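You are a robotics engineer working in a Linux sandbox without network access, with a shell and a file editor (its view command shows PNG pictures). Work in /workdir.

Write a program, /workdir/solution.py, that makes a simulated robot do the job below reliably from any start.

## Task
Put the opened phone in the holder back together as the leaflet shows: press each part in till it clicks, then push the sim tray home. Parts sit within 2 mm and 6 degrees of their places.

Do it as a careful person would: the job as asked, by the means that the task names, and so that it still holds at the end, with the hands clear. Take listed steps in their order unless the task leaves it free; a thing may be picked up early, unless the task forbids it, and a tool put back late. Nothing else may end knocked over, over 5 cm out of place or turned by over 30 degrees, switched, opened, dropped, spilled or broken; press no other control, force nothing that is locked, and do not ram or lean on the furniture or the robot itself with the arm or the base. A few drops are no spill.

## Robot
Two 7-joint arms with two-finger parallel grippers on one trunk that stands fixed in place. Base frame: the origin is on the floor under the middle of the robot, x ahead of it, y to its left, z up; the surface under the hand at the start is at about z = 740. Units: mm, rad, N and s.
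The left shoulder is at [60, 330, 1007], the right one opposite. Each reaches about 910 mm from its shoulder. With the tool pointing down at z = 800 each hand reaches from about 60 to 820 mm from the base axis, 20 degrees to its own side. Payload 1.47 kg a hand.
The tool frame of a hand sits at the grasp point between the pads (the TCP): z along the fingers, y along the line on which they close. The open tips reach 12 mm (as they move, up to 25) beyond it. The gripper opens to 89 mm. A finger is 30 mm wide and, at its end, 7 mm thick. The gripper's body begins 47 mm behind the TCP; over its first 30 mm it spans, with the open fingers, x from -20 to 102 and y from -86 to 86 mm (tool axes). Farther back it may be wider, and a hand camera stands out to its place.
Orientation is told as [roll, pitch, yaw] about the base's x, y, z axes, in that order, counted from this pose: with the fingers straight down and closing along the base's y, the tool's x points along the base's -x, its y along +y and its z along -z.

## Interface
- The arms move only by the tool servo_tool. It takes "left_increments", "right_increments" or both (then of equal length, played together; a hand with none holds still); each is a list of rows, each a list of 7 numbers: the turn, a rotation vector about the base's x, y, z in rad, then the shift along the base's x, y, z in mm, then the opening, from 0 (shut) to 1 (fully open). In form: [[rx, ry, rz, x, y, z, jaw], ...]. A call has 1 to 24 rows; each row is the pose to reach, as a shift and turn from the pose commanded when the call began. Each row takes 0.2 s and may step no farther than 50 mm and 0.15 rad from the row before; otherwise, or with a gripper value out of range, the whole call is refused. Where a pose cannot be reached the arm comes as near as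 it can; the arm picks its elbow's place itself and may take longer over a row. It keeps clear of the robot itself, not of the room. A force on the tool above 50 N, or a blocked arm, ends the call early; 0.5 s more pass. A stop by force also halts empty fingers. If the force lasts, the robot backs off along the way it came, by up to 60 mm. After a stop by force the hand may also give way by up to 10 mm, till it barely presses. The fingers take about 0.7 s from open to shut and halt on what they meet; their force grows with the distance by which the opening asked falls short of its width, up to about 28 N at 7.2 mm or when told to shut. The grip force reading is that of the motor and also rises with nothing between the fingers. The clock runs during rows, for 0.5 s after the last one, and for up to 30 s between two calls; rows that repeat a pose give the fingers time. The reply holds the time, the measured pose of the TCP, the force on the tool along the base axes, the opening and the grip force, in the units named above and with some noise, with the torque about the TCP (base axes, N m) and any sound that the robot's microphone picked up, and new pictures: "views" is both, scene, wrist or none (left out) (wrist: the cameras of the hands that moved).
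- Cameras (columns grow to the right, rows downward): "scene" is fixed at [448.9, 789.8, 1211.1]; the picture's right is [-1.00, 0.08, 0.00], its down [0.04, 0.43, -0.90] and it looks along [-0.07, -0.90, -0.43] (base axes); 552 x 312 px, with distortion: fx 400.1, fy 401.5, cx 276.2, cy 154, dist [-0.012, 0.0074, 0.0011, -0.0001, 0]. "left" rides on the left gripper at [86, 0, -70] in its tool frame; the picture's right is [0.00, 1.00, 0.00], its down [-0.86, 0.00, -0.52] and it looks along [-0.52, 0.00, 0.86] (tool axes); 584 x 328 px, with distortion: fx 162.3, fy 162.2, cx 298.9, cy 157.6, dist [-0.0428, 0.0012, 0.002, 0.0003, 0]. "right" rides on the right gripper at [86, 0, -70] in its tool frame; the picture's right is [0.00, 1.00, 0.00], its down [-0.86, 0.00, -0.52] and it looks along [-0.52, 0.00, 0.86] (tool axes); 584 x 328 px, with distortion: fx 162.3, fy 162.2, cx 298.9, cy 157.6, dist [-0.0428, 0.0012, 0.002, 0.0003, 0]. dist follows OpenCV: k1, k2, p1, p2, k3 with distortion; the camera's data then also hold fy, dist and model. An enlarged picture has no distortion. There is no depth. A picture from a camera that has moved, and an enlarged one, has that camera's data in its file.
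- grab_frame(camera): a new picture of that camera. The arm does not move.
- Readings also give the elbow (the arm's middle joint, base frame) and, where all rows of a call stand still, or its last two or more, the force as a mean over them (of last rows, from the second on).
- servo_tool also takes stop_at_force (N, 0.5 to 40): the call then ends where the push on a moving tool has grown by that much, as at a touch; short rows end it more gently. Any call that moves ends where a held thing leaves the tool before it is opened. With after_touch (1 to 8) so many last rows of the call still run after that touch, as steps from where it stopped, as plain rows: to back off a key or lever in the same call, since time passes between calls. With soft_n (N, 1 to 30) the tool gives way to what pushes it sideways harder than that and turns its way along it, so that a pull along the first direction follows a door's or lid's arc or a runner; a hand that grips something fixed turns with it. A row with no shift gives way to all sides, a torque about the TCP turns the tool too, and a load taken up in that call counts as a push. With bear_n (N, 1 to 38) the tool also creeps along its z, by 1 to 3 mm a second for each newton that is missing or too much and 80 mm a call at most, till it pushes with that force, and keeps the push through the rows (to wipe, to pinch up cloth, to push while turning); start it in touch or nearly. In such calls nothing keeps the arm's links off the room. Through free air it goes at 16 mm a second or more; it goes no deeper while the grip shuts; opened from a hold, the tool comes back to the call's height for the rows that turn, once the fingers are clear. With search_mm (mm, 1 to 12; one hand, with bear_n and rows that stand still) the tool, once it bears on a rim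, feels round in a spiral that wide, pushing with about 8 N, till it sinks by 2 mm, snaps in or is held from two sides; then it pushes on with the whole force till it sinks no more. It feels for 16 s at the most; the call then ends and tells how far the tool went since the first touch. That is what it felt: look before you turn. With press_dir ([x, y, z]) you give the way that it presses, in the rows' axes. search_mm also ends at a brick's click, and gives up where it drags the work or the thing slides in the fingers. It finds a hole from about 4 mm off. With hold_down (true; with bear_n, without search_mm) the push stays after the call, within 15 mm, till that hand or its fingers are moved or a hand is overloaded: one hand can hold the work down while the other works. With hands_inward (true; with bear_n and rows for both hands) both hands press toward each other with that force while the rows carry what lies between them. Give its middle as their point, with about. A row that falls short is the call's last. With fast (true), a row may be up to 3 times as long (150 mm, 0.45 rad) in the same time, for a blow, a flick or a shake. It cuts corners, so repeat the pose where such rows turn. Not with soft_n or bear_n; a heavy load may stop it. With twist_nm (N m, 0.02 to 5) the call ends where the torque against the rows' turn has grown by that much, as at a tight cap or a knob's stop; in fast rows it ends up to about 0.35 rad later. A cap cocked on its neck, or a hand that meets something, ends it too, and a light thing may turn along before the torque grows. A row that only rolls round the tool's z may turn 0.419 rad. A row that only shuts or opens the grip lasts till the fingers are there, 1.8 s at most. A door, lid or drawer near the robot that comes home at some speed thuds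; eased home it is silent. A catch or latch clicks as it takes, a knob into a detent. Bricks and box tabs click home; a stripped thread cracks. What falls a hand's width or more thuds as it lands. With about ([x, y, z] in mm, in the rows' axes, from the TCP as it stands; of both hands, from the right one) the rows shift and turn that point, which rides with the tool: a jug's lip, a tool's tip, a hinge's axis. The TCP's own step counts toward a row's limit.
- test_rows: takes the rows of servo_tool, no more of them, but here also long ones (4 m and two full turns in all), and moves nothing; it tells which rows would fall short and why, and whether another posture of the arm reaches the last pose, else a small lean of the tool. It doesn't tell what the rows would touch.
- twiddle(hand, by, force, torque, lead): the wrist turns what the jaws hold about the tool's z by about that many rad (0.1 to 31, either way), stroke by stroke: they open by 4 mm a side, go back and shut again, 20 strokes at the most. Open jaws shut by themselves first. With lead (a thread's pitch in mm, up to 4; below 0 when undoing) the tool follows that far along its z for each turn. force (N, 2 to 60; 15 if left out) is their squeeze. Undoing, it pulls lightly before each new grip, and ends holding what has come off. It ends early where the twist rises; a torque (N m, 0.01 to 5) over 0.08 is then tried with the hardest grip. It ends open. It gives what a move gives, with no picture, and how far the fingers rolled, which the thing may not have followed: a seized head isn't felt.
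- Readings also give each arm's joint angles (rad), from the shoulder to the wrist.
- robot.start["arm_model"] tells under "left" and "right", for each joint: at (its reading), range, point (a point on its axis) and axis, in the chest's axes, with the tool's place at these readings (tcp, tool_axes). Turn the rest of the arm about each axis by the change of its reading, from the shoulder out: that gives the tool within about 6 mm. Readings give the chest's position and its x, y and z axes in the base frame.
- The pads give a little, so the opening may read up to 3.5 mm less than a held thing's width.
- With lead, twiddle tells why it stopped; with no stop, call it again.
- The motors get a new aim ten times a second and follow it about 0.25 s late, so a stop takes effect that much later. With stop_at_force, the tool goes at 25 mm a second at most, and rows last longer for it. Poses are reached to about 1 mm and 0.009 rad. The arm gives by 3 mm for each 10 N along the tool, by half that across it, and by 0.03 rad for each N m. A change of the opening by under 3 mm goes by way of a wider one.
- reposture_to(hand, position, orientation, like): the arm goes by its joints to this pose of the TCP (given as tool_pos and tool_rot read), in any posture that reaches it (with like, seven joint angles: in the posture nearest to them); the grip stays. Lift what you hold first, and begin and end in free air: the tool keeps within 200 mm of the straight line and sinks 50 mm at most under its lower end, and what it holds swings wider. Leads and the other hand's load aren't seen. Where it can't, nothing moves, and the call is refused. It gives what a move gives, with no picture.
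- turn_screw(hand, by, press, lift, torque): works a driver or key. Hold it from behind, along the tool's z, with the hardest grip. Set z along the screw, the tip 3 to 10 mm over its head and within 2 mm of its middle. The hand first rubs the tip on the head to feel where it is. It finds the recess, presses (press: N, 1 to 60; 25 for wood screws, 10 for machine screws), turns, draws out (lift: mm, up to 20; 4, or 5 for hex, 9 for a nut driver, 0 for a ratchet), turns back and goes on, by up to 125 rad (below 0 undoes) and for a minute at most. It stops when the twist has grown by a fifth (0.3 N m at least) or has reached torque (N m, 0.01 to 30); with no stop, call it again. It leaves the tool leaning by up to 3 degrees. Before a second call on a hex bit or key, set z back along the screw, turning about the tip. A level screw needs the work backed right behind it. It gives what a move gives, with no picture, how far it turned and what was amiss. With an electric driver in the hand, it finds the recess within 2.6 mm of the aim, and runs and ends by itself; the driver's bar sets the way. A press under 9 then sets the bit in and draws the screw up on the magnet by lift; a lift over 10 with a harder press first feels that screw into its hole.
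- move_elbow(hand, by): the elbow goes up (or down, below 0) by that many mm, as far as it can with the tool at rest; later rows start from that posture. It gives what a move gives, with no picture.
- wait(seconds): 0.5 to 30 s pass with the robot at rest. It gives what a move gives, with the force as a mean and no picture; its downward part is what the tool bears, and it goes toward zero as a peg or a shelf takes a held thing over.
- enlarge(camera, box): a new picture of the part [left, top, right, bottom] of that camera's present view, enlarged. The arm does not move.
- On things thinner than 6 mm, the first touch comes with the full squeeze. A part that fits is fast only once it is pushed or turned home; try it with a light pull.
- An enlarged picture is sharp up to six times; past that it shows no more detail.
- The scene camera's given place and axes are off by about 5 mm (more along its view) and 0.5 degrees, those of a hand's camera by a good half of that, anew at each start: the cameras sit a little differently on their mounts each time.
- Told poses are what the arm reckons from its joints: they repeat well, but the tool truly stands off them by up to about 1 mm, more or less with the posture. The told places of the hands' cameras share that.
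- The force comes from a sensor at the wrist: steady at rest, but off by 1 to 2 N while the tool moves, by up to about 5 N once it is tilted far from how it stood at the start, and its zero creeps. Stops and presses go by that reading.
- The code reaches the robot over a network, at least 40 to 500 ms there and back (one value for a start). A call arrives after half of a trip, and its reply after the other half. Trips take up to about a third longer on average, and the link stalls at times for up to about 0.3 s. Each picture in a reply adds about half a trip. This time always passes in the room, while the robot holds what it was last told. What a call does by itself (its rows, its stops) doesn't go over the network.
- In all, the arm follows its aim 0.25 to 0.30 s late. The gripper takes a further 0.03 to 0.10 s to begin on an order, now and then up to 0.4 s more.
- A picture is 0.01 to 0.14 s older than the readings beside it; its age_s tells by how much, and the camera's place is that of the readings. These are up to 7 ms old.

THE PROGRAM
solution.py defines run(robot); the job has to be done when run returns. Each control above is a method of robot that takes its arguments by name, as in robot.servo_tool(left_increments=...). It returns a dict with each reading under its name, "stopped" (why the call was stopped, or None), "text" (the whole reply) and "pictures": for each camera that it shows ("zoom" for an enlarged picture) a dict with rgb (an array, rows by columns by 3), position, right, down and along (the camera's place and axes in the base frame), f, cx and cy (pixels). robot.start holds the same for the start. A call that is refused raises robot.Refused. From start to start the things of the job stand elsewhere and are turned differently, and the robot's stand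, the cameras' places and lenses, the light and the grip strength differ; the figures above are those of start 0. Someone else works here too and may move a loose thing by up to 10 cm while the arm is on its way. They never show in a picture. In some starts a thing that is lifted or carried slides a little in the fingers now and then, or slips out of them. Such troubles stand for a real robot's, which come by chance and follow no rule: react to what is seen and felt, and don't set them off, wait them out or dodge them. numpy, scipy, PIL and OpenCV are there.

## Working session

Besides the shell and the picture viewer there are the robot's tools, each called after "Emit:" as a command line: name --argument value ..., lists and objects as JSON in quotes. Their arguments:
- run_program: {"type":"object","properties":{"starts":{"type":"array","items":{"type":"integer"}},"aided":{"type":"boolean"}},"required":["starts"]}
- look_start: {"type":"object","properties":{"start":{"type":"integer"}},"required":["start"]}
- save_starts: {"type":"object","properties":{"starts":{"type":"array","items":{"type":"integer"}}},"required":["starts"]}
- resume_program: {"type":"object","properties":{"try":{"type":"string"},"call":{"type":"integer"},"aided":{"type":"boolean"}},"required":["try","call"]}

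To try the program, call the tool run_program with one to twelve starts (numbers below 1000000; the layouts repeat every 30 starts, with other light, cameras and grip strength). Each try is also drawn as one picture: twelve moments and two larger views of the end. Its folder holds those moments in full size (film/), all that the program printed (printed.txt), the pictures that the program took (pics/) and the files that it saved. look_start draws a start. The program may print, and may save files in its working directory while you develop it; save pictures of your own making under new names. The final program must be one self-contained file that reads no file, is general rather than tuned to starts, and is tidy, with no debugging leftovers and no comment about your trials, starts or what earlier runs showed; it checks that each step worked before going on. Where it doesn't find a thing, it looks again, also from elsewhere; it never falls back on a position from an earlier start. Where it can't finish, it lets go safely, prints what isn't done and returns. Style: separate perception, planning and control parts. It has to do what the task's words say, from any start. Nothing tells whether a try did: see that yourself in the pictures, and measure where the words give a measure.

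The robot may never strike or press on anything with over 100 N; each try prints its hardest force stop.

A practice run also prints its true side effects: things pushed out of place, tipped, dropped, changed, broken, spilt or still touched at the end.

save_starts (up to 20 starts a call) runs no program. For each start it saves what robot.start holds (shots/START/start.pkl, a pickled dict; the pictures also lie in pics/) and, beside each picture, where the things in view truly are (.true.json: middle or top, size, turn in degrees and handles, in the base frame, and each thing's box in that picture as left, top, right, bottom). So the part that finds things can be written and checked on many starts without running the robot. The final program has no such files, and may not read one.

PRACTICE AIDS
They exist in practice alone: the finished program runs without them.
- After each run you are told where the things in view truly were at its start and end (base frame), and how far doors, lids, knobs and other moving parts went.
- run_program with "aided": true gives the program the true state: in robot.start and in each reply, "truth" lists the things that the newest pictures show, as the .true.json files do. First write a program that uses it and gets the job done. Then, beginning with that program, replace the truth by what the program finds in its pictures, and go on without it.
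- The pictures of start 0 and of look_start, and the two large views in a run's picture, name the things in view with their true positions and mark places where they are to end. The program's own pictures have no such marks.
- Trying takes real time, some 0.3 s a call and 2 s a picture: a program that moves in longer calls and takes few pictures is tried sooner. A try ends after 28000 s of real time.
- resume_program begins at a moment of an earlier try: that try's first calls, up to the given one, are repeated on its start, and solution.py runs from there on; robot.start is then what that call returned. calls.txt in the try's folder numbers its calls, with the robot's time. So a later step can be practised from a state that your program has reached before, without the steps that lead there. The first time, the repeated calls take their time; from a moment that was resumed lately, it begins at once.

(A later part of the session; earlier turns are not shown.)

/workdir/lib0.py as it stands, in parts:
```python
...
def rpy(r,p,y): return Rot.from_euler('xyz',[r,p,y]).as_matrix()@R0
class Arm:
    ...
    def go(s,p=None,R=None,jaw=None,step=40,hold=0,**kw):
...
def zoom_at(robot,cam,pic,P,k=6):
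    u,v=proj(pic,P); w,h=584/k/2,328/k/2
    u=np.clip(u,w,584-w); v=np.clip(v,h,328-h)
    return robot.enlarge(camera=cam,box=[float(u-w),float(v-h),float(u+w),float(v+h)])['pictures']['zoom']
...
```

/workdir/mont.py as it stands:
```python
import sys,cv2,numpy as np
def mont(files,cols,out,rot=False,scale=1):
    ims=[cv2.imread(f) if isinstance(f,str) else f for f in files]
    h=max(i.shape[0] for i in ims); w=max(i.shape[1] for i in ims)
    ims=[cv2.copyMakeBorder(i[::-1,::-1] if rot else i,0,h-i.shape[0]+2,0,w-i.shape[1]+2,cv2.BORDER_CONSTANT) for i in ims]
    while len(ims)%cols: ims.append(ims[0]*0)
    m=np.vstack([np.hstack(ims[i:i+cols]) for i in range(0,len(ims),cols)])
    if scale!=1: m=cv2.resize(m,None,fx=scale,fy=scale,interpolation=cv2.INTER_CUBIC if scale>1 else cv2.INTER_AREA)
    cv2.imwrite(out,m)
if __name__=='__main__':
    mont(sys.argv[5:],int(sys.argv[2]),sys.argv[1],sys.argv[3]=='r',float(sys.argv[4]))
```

View /workdir/pics/a.png

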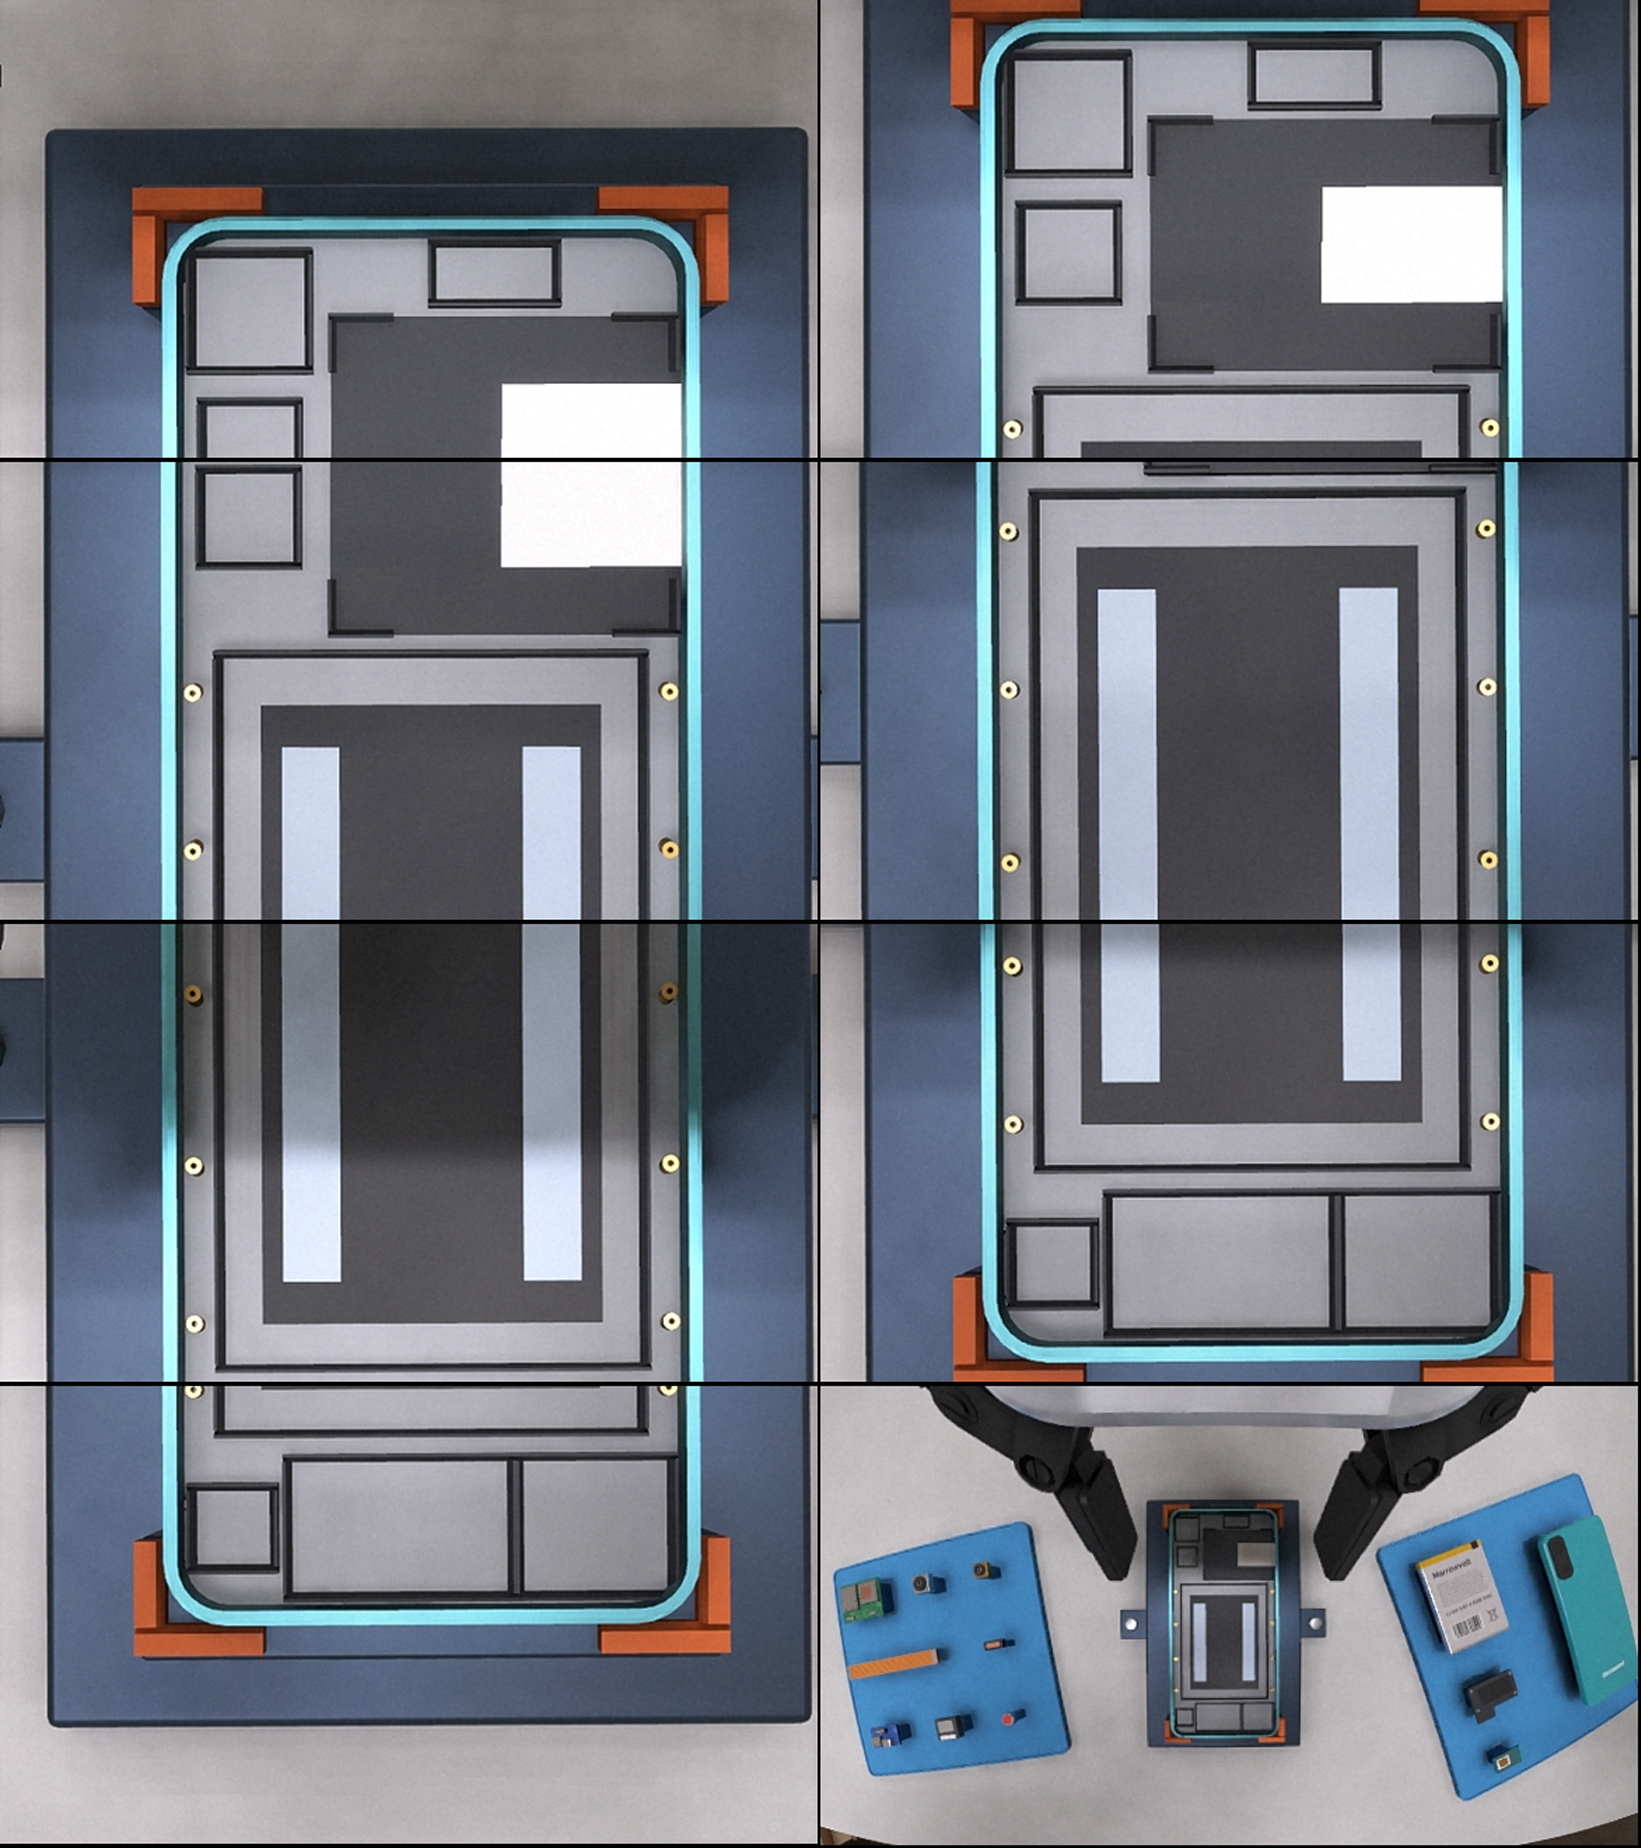

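View /workdir/pics/b.png

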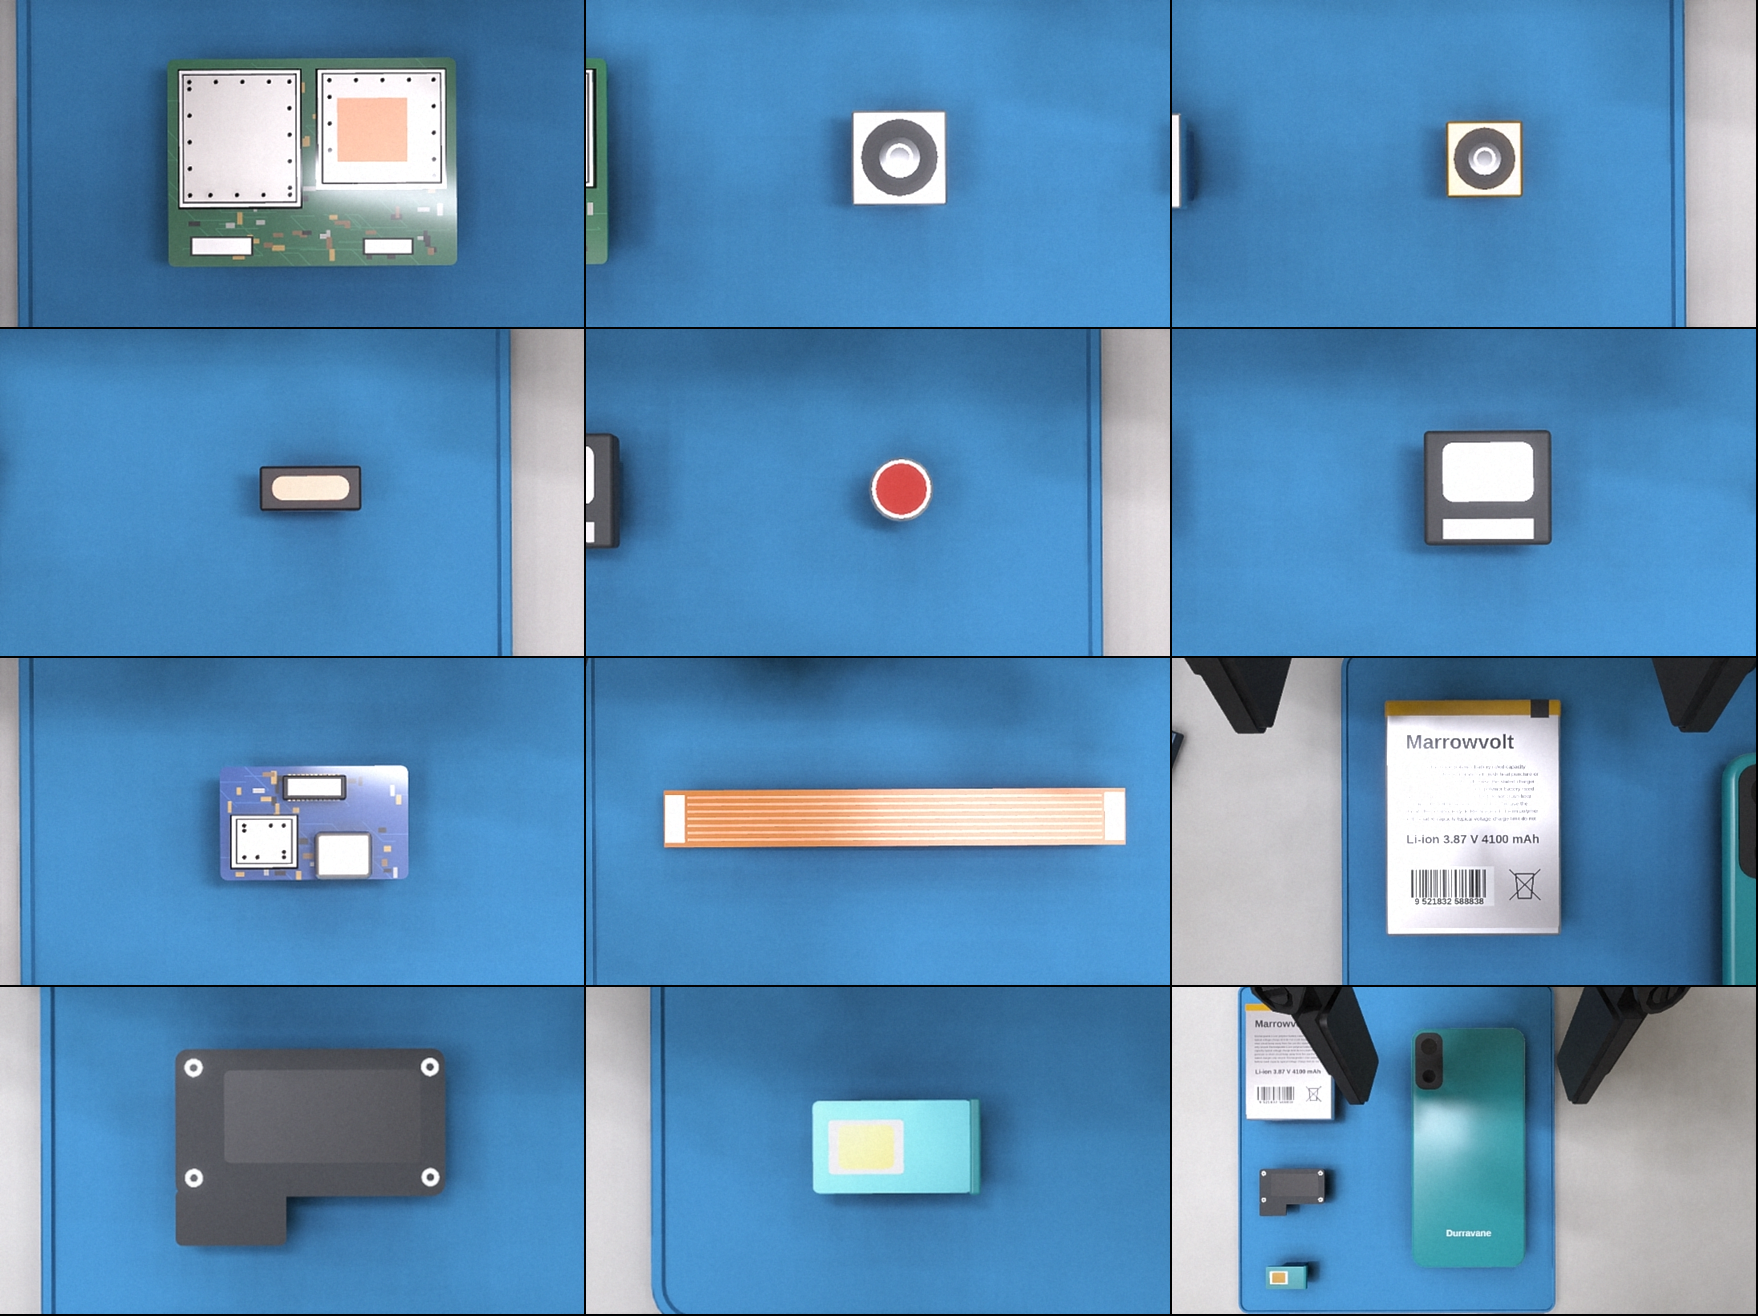

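View /workdir/pics/c.png

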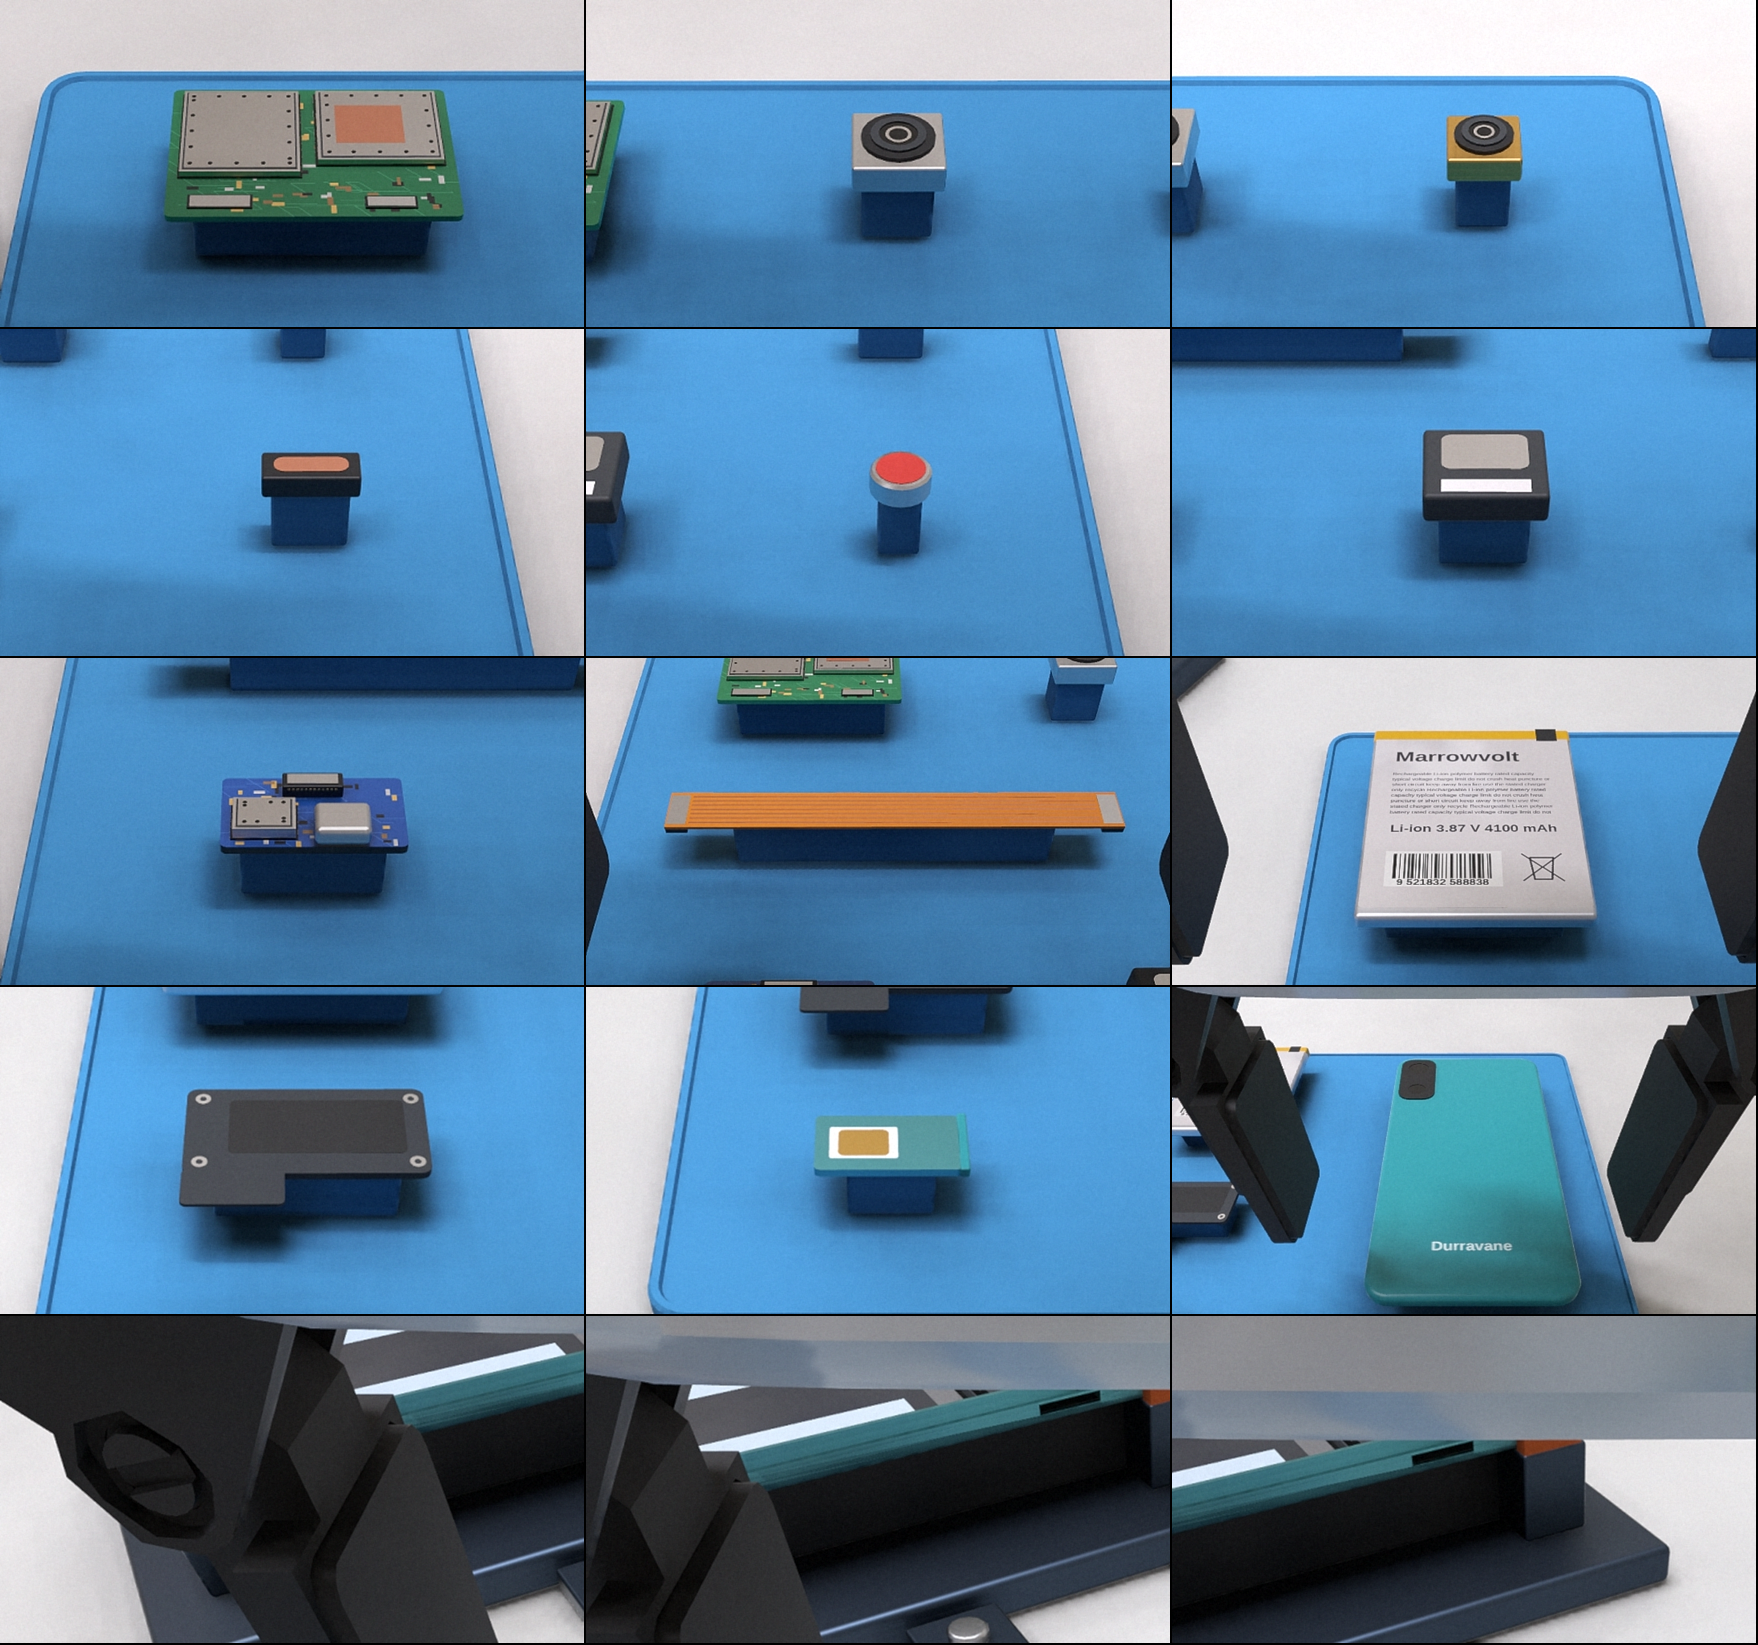

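```bash
cd /workdir; cat lib0.py > solution.py; cat >> solution.py <<'E'
def run(robot):
    L=Arm(robot,'left'); Rr=Arm(robot,'right')
    S={}
    Rr.go([400,-380,1000])
    ph=np.array([460,-50,772.])
    # oblique views of the phone
    k=0
    for yaw,dx,dy in [(0,-60,0),(0,-10,0),(0,40,0),(0.7,-10,0),(np.pi/2,-45,-10),(np.pi/2,45,-10),(np.pi,20,0),(np.pi,60,0)]:
        R=rpy(0,0,yaw); fw=np.array([np.cos(yaw),np.sin(yaw),0])
        c=ph+[dx,dy,0]
        r=L.go(c+[0,0,50]+fw*5,R,views='none',hold=2); pic=robot.grab_frame(camera='left')['pictures']['left']
        print(k,r['left_tool_pos'],r['left_tool_rot'],L.p)
        S[f'o{k}']=pic; S[f'oz{k}']=zoom_at(robot,'left',pic,c,k=5); k+=1
    L.go([560,80,900],rpy(0,0,0))
    for jaw in (1,0.85,0.65,0.4,0.2,0.1,0.0):
        r=L.go([600,80,775],jaw=jaw,hold=3); print('jaw',jaw,r['left_tool_pos'],r['left_finger_gap'],r['left_grip_force'],r['left_wrist_force'])
        p0=L.p.copy()
        r=robot.servo_tool(left_increments=[[0,0,0,0,0,-1.2*i,jaw] for i in range(1,25)],stop_at_force=2)
        print(r['stopped'],r['clock'],r['left_tool_pos'],r['left_wrist_force'],r['left_finger_gap'])
        r=robot.wait(seconds=0.5); print('  ',r['left_tool_pos'],r['left_wrist_force'])
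        r=robot.servo_tool(left_increments=[[0,0,0,0,0,-1.5,jaw]]*3);print('  ',r['left_tool_pos'],r['left_wrist_force'],r['left_moment'])
        r=robot.servo_tool(left_increments=[[0,0,0,0,0,-1.5,jaw]]*3);print('  ',r['left_tool_pos'],r['left_wrist_force'],r['left_moment'])
        r=robot.servo_tool(left_increments=[[0,0,0,0,0,10,jaw]]*3);print('  ',r['left_tool_pos'],r['left_wrist_force'])
        L.p=np.array(r['left_tool_pos'])
    print(r['text'])
    # look at the left fingers with the right camera
    tip=np.array([520,60,900.])
    L.go(tip+[0,0,20],rpy(0,0,0),jaw=0.2,hold=3)
    Rr.go([450,-250,950],rpy(0,0,0),jaw=1)
    R=Rot.from_euler('z',np.pi/2).as_matrix()@rpy(0,-1.0267,0)
    R=Rot.from_euler('z',0.9).as_matrix()@rpy(0,-1.0267,0)
    fw=np.array([np.cos(0.9),np.sin(0.9),0])
    C=tip-fw*200
    r=Rr.go(C-R@np.array([86,0,-70.]),R,views='both',hold=2); pic=r['pictures']['right']; print(r['text'])
    S['f']=pic
    for i,(yaw,jaw) in enumerate([(0.9,0.2),(0.9,0.0),(0.9+np.pi/2,0.0),(0.9+np.pi/4,0.3)]):
        r=L.go(None,rpy(0,0,yaw),jaw=jaw,hold=4); S[f'fz{i}']=zoom_at(robot,'right',pic,tip+[0,0,10],k=6); S[f'fr{i}']={k:v for k,v in r.items() if k!='pictures'}
    pickle.dump(S,open('look2.pkl','wb'))
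E
```

```text
(no output)
```

Emit:
run_program --starts '[0]'

```text
start 0: the program ran to its end; ended at 121 s after 79 calls; force stops 0; side effects: none; picture: runs/006_start0/film.png
truly, at the start (base frame, mm): loaded sim tray middle [342.0, -291.0, 755.0], turned -69.0 degrees; green main board middle [481.0, 265.0, 755.0], turned -80.0 degrees; large silver camera middle [493.0, 196.0, 757.0], turned -80.0 degrees; small gold camera middle [503.0, 142.0, 756.0], turned -80.0 degrees; black earpiece middle [444.0, 131.0, 756.0], turned -80.0 degrees; blue charging board middle [363.0, 244.0, 756.0], turned -80.0 degrees; grey loudspeaker middle [375.0, 175.0, 756.0], turned -80.0 degrees; silver phone battery middle [480.0, -243.0, 756.0], turned -69.0 degrees; orange ribbon link middle [425.0, 235.0, 754.0], turned 10.0 degrees; black board shield middle [398.0, -274.0, 755.0], turned -69.0 degrees; teal back cover middle [468.0, -376.0, 759.0], turned -69.0 degrees; blue small parts mat middle [431.0, 200.0, 747.0], turned -80.0 degrees; opened teal phone middle [460.0, -50.0, 772.0], turned -90.0 degrees; blue large parts mat middle [450.0, -327.0, 750.0], turned -69.0 degrees; phone leaflet middle [788.0, 53.0, 873.0], turned -99.0 degrees
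truly, at the end (base frame, mm): loaded sim tray middle [342.0, -291.0, 755.0], turned -69.0 degrees; green main board middle [481.0, 265.0, 755.0], turned -80.0 degrees; large silver camera middle [493.0, 196.0, 757.0], turned -80.0 degrees; small gold camera middle [503.0, 142.0, 756.0], turned -80.0 degrees; black earpiece middle [444.0, 131.0, 756.0], turned -80.0 degrees; round vibration motor middle [385.0, 121.0, 756.0], turned -80.0 degrees; blue charging board middle [363.0, 244.0, 756.0], turned -80.0 degrees; grey loudspeaker middle [375.0, 175.0, 756.0], turned -80.0 degrees; silver phone battery middle [480.0, -243.0, 756.0], turned -69.0 degrees; orange ribbon link middle [425.0, 235.0, 754.0], turned 10.0 degrees; black board shield middle [398.0, -274.0, 755.0], turned -69.0 degrees; teal back cover middle [468.0, -376.0, 759.0], turned -69.0 degrees; opened teal phone middle [460.0, -50.0, 772.0], turned -90.0 degrees; blue small parts mat middle [431.0, 200.0, 747.0], turned -80.0 degrees; phone leaflet middle [788.0, 53.0, 873.0], turned -99.0 degrees; blue large parts mat middle [450.0, -327.0, 750.0], turned -69.0 degrees
 as was asked; the commanded pose now lies on the row's line, as far along as the tool got 86.3 [600.7, 79.2, 764.9] [-0.2, -0.1, 0.5] 8.1
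   [600.7, 79.2, 764.9] [-0.3, -0.1, 0.4]
   [600.8, 79.1, 764.9] [-0.7, 0.3, 2.7] [0.0, -0.06, -0.01]
   [600.8, 79.1, 764.9] [-2.5, 1.1, 6.4] [0.03, 0.02, 0.0]
   [600.0, 79.6, 772.0] [0.0, 0.3, -0.1]
jaw 0.0 [600.1, 79.4, 775.2] 0.0 22.4 [-0.1, 0.2, -0.2]
stopped in row 10 (left hand): the force on the tool changed by as much as was asked; the commanded pose now lies on the row's line, as far along as the tool got 95.8 [600.3, 79.4, 764.3] [0.1, 0.3, 0.1] 0.0
   [600.3, 79.4, 764.3] [0.0, 0.2, 0.0]
   [600.4, 79.4, 764.2] [-0.6, 0.4, 2.4] [-0.01, -0.03, -0.01]
   [600.4, 79.4, 764.2] [-2.5, 1.2, 6.2] [0.02, 0.03, 0.01]
   [600.4, 79.8, 770.9] [-0.1, 0.0, -0.1]
clock: 100.9
left_tool_pos: [600.4, 79.8, 770.9]
left_tool_rot: [-0.002, 0.002, 0.002]
left_wrist_force: [-0.1, 0.0, -0.1]
left_mean force: [-0.12, 0.13, -0.1]
left_moment: [0.0, -0.02, 0.0]
left_finger_gap: 0.0
left_grip_force: 22.2
left_joint angles: [0.731, 0.702, -0.353, 1.681, 0.314, 0.817, -2.902]
left_elbow: [241.0, 192.0, 1198.9]
right_tool_pos: [399.6, -380.3, 1000.0]
right_tool_rot: [-0.002, 0.0, 0.002]
right_wrist_force: [0.0, 0.1, -0.1]
right_mean force: [-0.09, 0.04, 0.01]
right_moment: [-0.01, 0.01, 0.0]
right_finger_gap: 88.8
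right_grip_force: 0.0
right_joint angles: [1.042, -0.834, -0.892, 2.334, -0.623, 1.442, -2.704]
right_elbow: [-3.0, -518.8, 1228.2]
left joints allow a turn about the tool's z of: [0.873, -6.283]
chest position: [0.1, -0.0, 1006.9]
chest axes: [[1.0, 0.0, 0.0], [0.0, 1.0, 0.0], [0.0, 0.0, 1.0]]
clock: 107.9
left_tool_pos: [519.7, 60.0, 920.1]
left_tool_rot: [-0.002, 0.002, 0.002]
left_wrist_force: [-0.1, -0.1, 0.1]
left_mean force: [-0.03, 0.03, 0.03]
left_moment: [0.01, -0.02, 0.0]
left_finger_gap: 18.1
left_grip_force: 0.1
left_joint angles: [0.88, 0.271, -0.382, 1.861, 0.119, 1.033, -2.693]
left_elbow: [154.9, 246.1, 1276.0]
right_tool_pos: [460.4, -15.4, 936.8]
right_tool_rot: [0.007, -1.025, 0.893]
right_wrist_force: [-0.3, 0.7, 0.3]
right_mean force: [-0.35, 0.79, 0.98]
right_moment: [-0.1, 0.03, -0.04]
right_finger_gap: 88.8
right_grip_force: 0.0
right_joint angles: [1.281, 0.199, -0.942, 2.618, -0.819, -0.806, -2.658]
right_elbow: [125.9, -258.0, 1288.1]
right joints allow a turn about the tool's z of: [5.934, -1.396]
chest position: [0.1, -0.0, 1006.9]
chest axes: [[1.0, 0.0, 0.0], [0.0, 1.0, 0.0], [0.0, 0.0, 1.0]]
```

```bash
cd /workdir; head -50 runs/006_start0/printed.txt | sed 's/the force on the tool changed by as much as was asked; the commanded pose now lies on the row.s line, as far along as the tool got//'; python3 - <<'E'
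import pickle,cv2,numpy as np
from mont import mont
S=pickle.load(open('runs/006_start0/look2.pkl','rb'))
g=lambda n:S[n]['rgb'][::-1,::-1,::-1].copy()
mont([g(f'oz{i}') for i in range(8)],2,'pics/a.png',scale=1.4)
mont([g(f'fz{i}') for i in range(4)]+[g('f'),g('o1')],3,'pics/b.png')
E
```

```text
0 [404.6, -50.0, 821.1] [0.0, 0.0, 0.002] [405. -50. 822.]
1 [454.8, -49.7, 821.6] [0.0, 0.0, 0.002] [455. -50. 822.]
2 [504.8, -50.4, 821.5] [0.0, 0.0, 0.0] [505. -50. 822.]
3 [453.3, -46.8, 821.9] [0.0, -0.004, 0.7] [453.82421094 -46.77891156 822.        ]
4 [415.4, -55.6, 821.7] [-0.002, 0.002, 1.569] [415. -55. 822.]
5 [504.7, -54.8, 821.4] [-0.002, 0.002, 1.569] [505. -55. 822.]
6 [474.7, -50.1, 822.0] [0.003, 0.004, 3.138] [475. -50. 822.]
7 [515.0, -50.1, 821.3] [0.0, -0.002, 3.138] [515. -50. 822.]
jaw 1 [600.0, 79.8, 774.9] 88.8 0.0 [-0.1, -0.1, 0.0]
stopped in row 21 (left hand):  36.0 [600.2, 79.7, 752.2] [0.1, -0.1, 0.5] 88.8
   [600.2, 79.7, 752.2] [0.1, 0.0, 0.2]
   [600.3, 79.6, 752.1] [0.1, -0.1, 2.2] [0.07, 0.02, 0.03]
   [600.3, 79.6, 752.1] [-2.3, 0.7, 6.3] [0.11, 0.03, 0.01]
   [599.8, 79.9, 758.9] [0.1, 0.0, -0.1]
jaw 0.85 [600.4, 79.8, 774.9] 75.8 0.0 [0.0, 0.2, 0.0]
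stopped in row 18 (left hand):  47.0 [600.6, 79.7, 756.8] [0.1, -0.1, 0.4] 75.8
   [600.6, 79.7, 756.8] [-0.1, 0.1, 0.4]
   [600.7, 79.6, 756.7] [-0.3, -0.2, 2.3] [0.06, -0.02, 0.02]
   [600.7, 79.7, 756.6] [-0.1, 0.3, 5.1] [0.05, 0.04, 0.01]
   [599.7, 80.1, 763.7] [-0.2, 0.1, 0.0]
jaw 0.65 [600.7, 80.1, 774.8] 58.1 0.0 [0.0, 0.1, -0.1]
stopped in row 14 (left hand):  57.3 [600.7, 79.7, 761.3] [0.0, 0.0, 0.6] 58.1
   [600.7, 79.7, 761.3] [0.0, 0.2, 0.5]
   [600.8, 79.6, 761.3] [-0.4, 0.1, 2.5] [0.03, -0.02, 0.01]
   [600.8, 79.5, 761.2] [-2.4, 0.8, 6.3] [0.06, 0.02, 0.02]
   [600.7, 79.9, 768.2] [-0.1, 0.0, -0.2]
jaw 0.4 [599.7, 79.6, 775.0] 35.9 0.0 [0.0, 0.1, 0.1]
stopped in row 11 (left hand):  67.1 [599.5, 79.9, 764.1] [-0.3, 0.1, 0.6] 35.9
   [599.6, 79.7, 764.1] [-0.1, 0.1, 0.3]
   [599.7, 79.6, 764.1] [-0.4, 0.1, 2.5] [0.05, -0.02, 0.01]
   [599.7, 79.6, 764.1] [-2.5, 0.9, 6.2] [0.07, 0.02, 0.01]
   [599.2, 80.5, 771.1] [0.0, 0.1, 0.0]
jaw 0.2 [600.0, 79.6, 775.0] 18.1 0.1 [0.1, 0.1, -0.2]
stopped in row 11 (left hand):  76.7 [600.4, 80.0, 765.1] [0.1, 0.3, 0.4] 18.1
   [600.4, 80.0, 765.1] [-0.1, 0.2, 0.2]
   [600.5, 79.9, 765.0] [-0.4, 0.3, 2.5] [0.0, 0.0, 0.0]
   [600.5, 79.9, 765.0] [-2.5, 1.2, 6.3] [0.01, 0.03, 0.01]
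   [600.1, 80.3, 772.0] [-0.1, 0.1, -0.1]
jaw 0.1 [600.1, 79.4, 774.9] 8.1 0.1 [0.0, 0.0, -0.2]
stopped in row 11 (left hand):  86.3 [600.7, 79.2, 764.9] [-0.2, -0.1, 0.5] 8.1
   [600.7, 79.2, 764.9] [-0.3, -0.1, 0.4]
   [600.8, 79.1, 764.9] [-0.7, 0.3, 2.7] [0.0, -0.06, -0.01]
   [600.8, 79.1, 764.9] [-2.5, 1.1, 6.4] [0.03, 0.02, 0.0]
   [600.0, 79.6, 772.0] [0.0, 0.3, -0.1]
jaw 0.0 [600.1, 79.4, 775.2] 0.0 22.4 [-0.1, 0.2, -0.2]
stopped in row 10 (left hand):  95.8 [600.3, 79.4, 764.3] [0.1, 0.3, 0.1] 0.0
   [600.3, 79.4, 764.3] [0.0, 0.2, 0.0]
   [600.4, 79.4, 764.2] [-0.6, 0.4, 2.4] [-0.01, -0.03, -0.01]
   [600.4, 79.4, 764.2] [-2.5, 1.2, 6.2] [0.02, 0.03, 0.01]
   [600.4, 79.8, 770.9] [-0.1, 0.0, -0.1]
```

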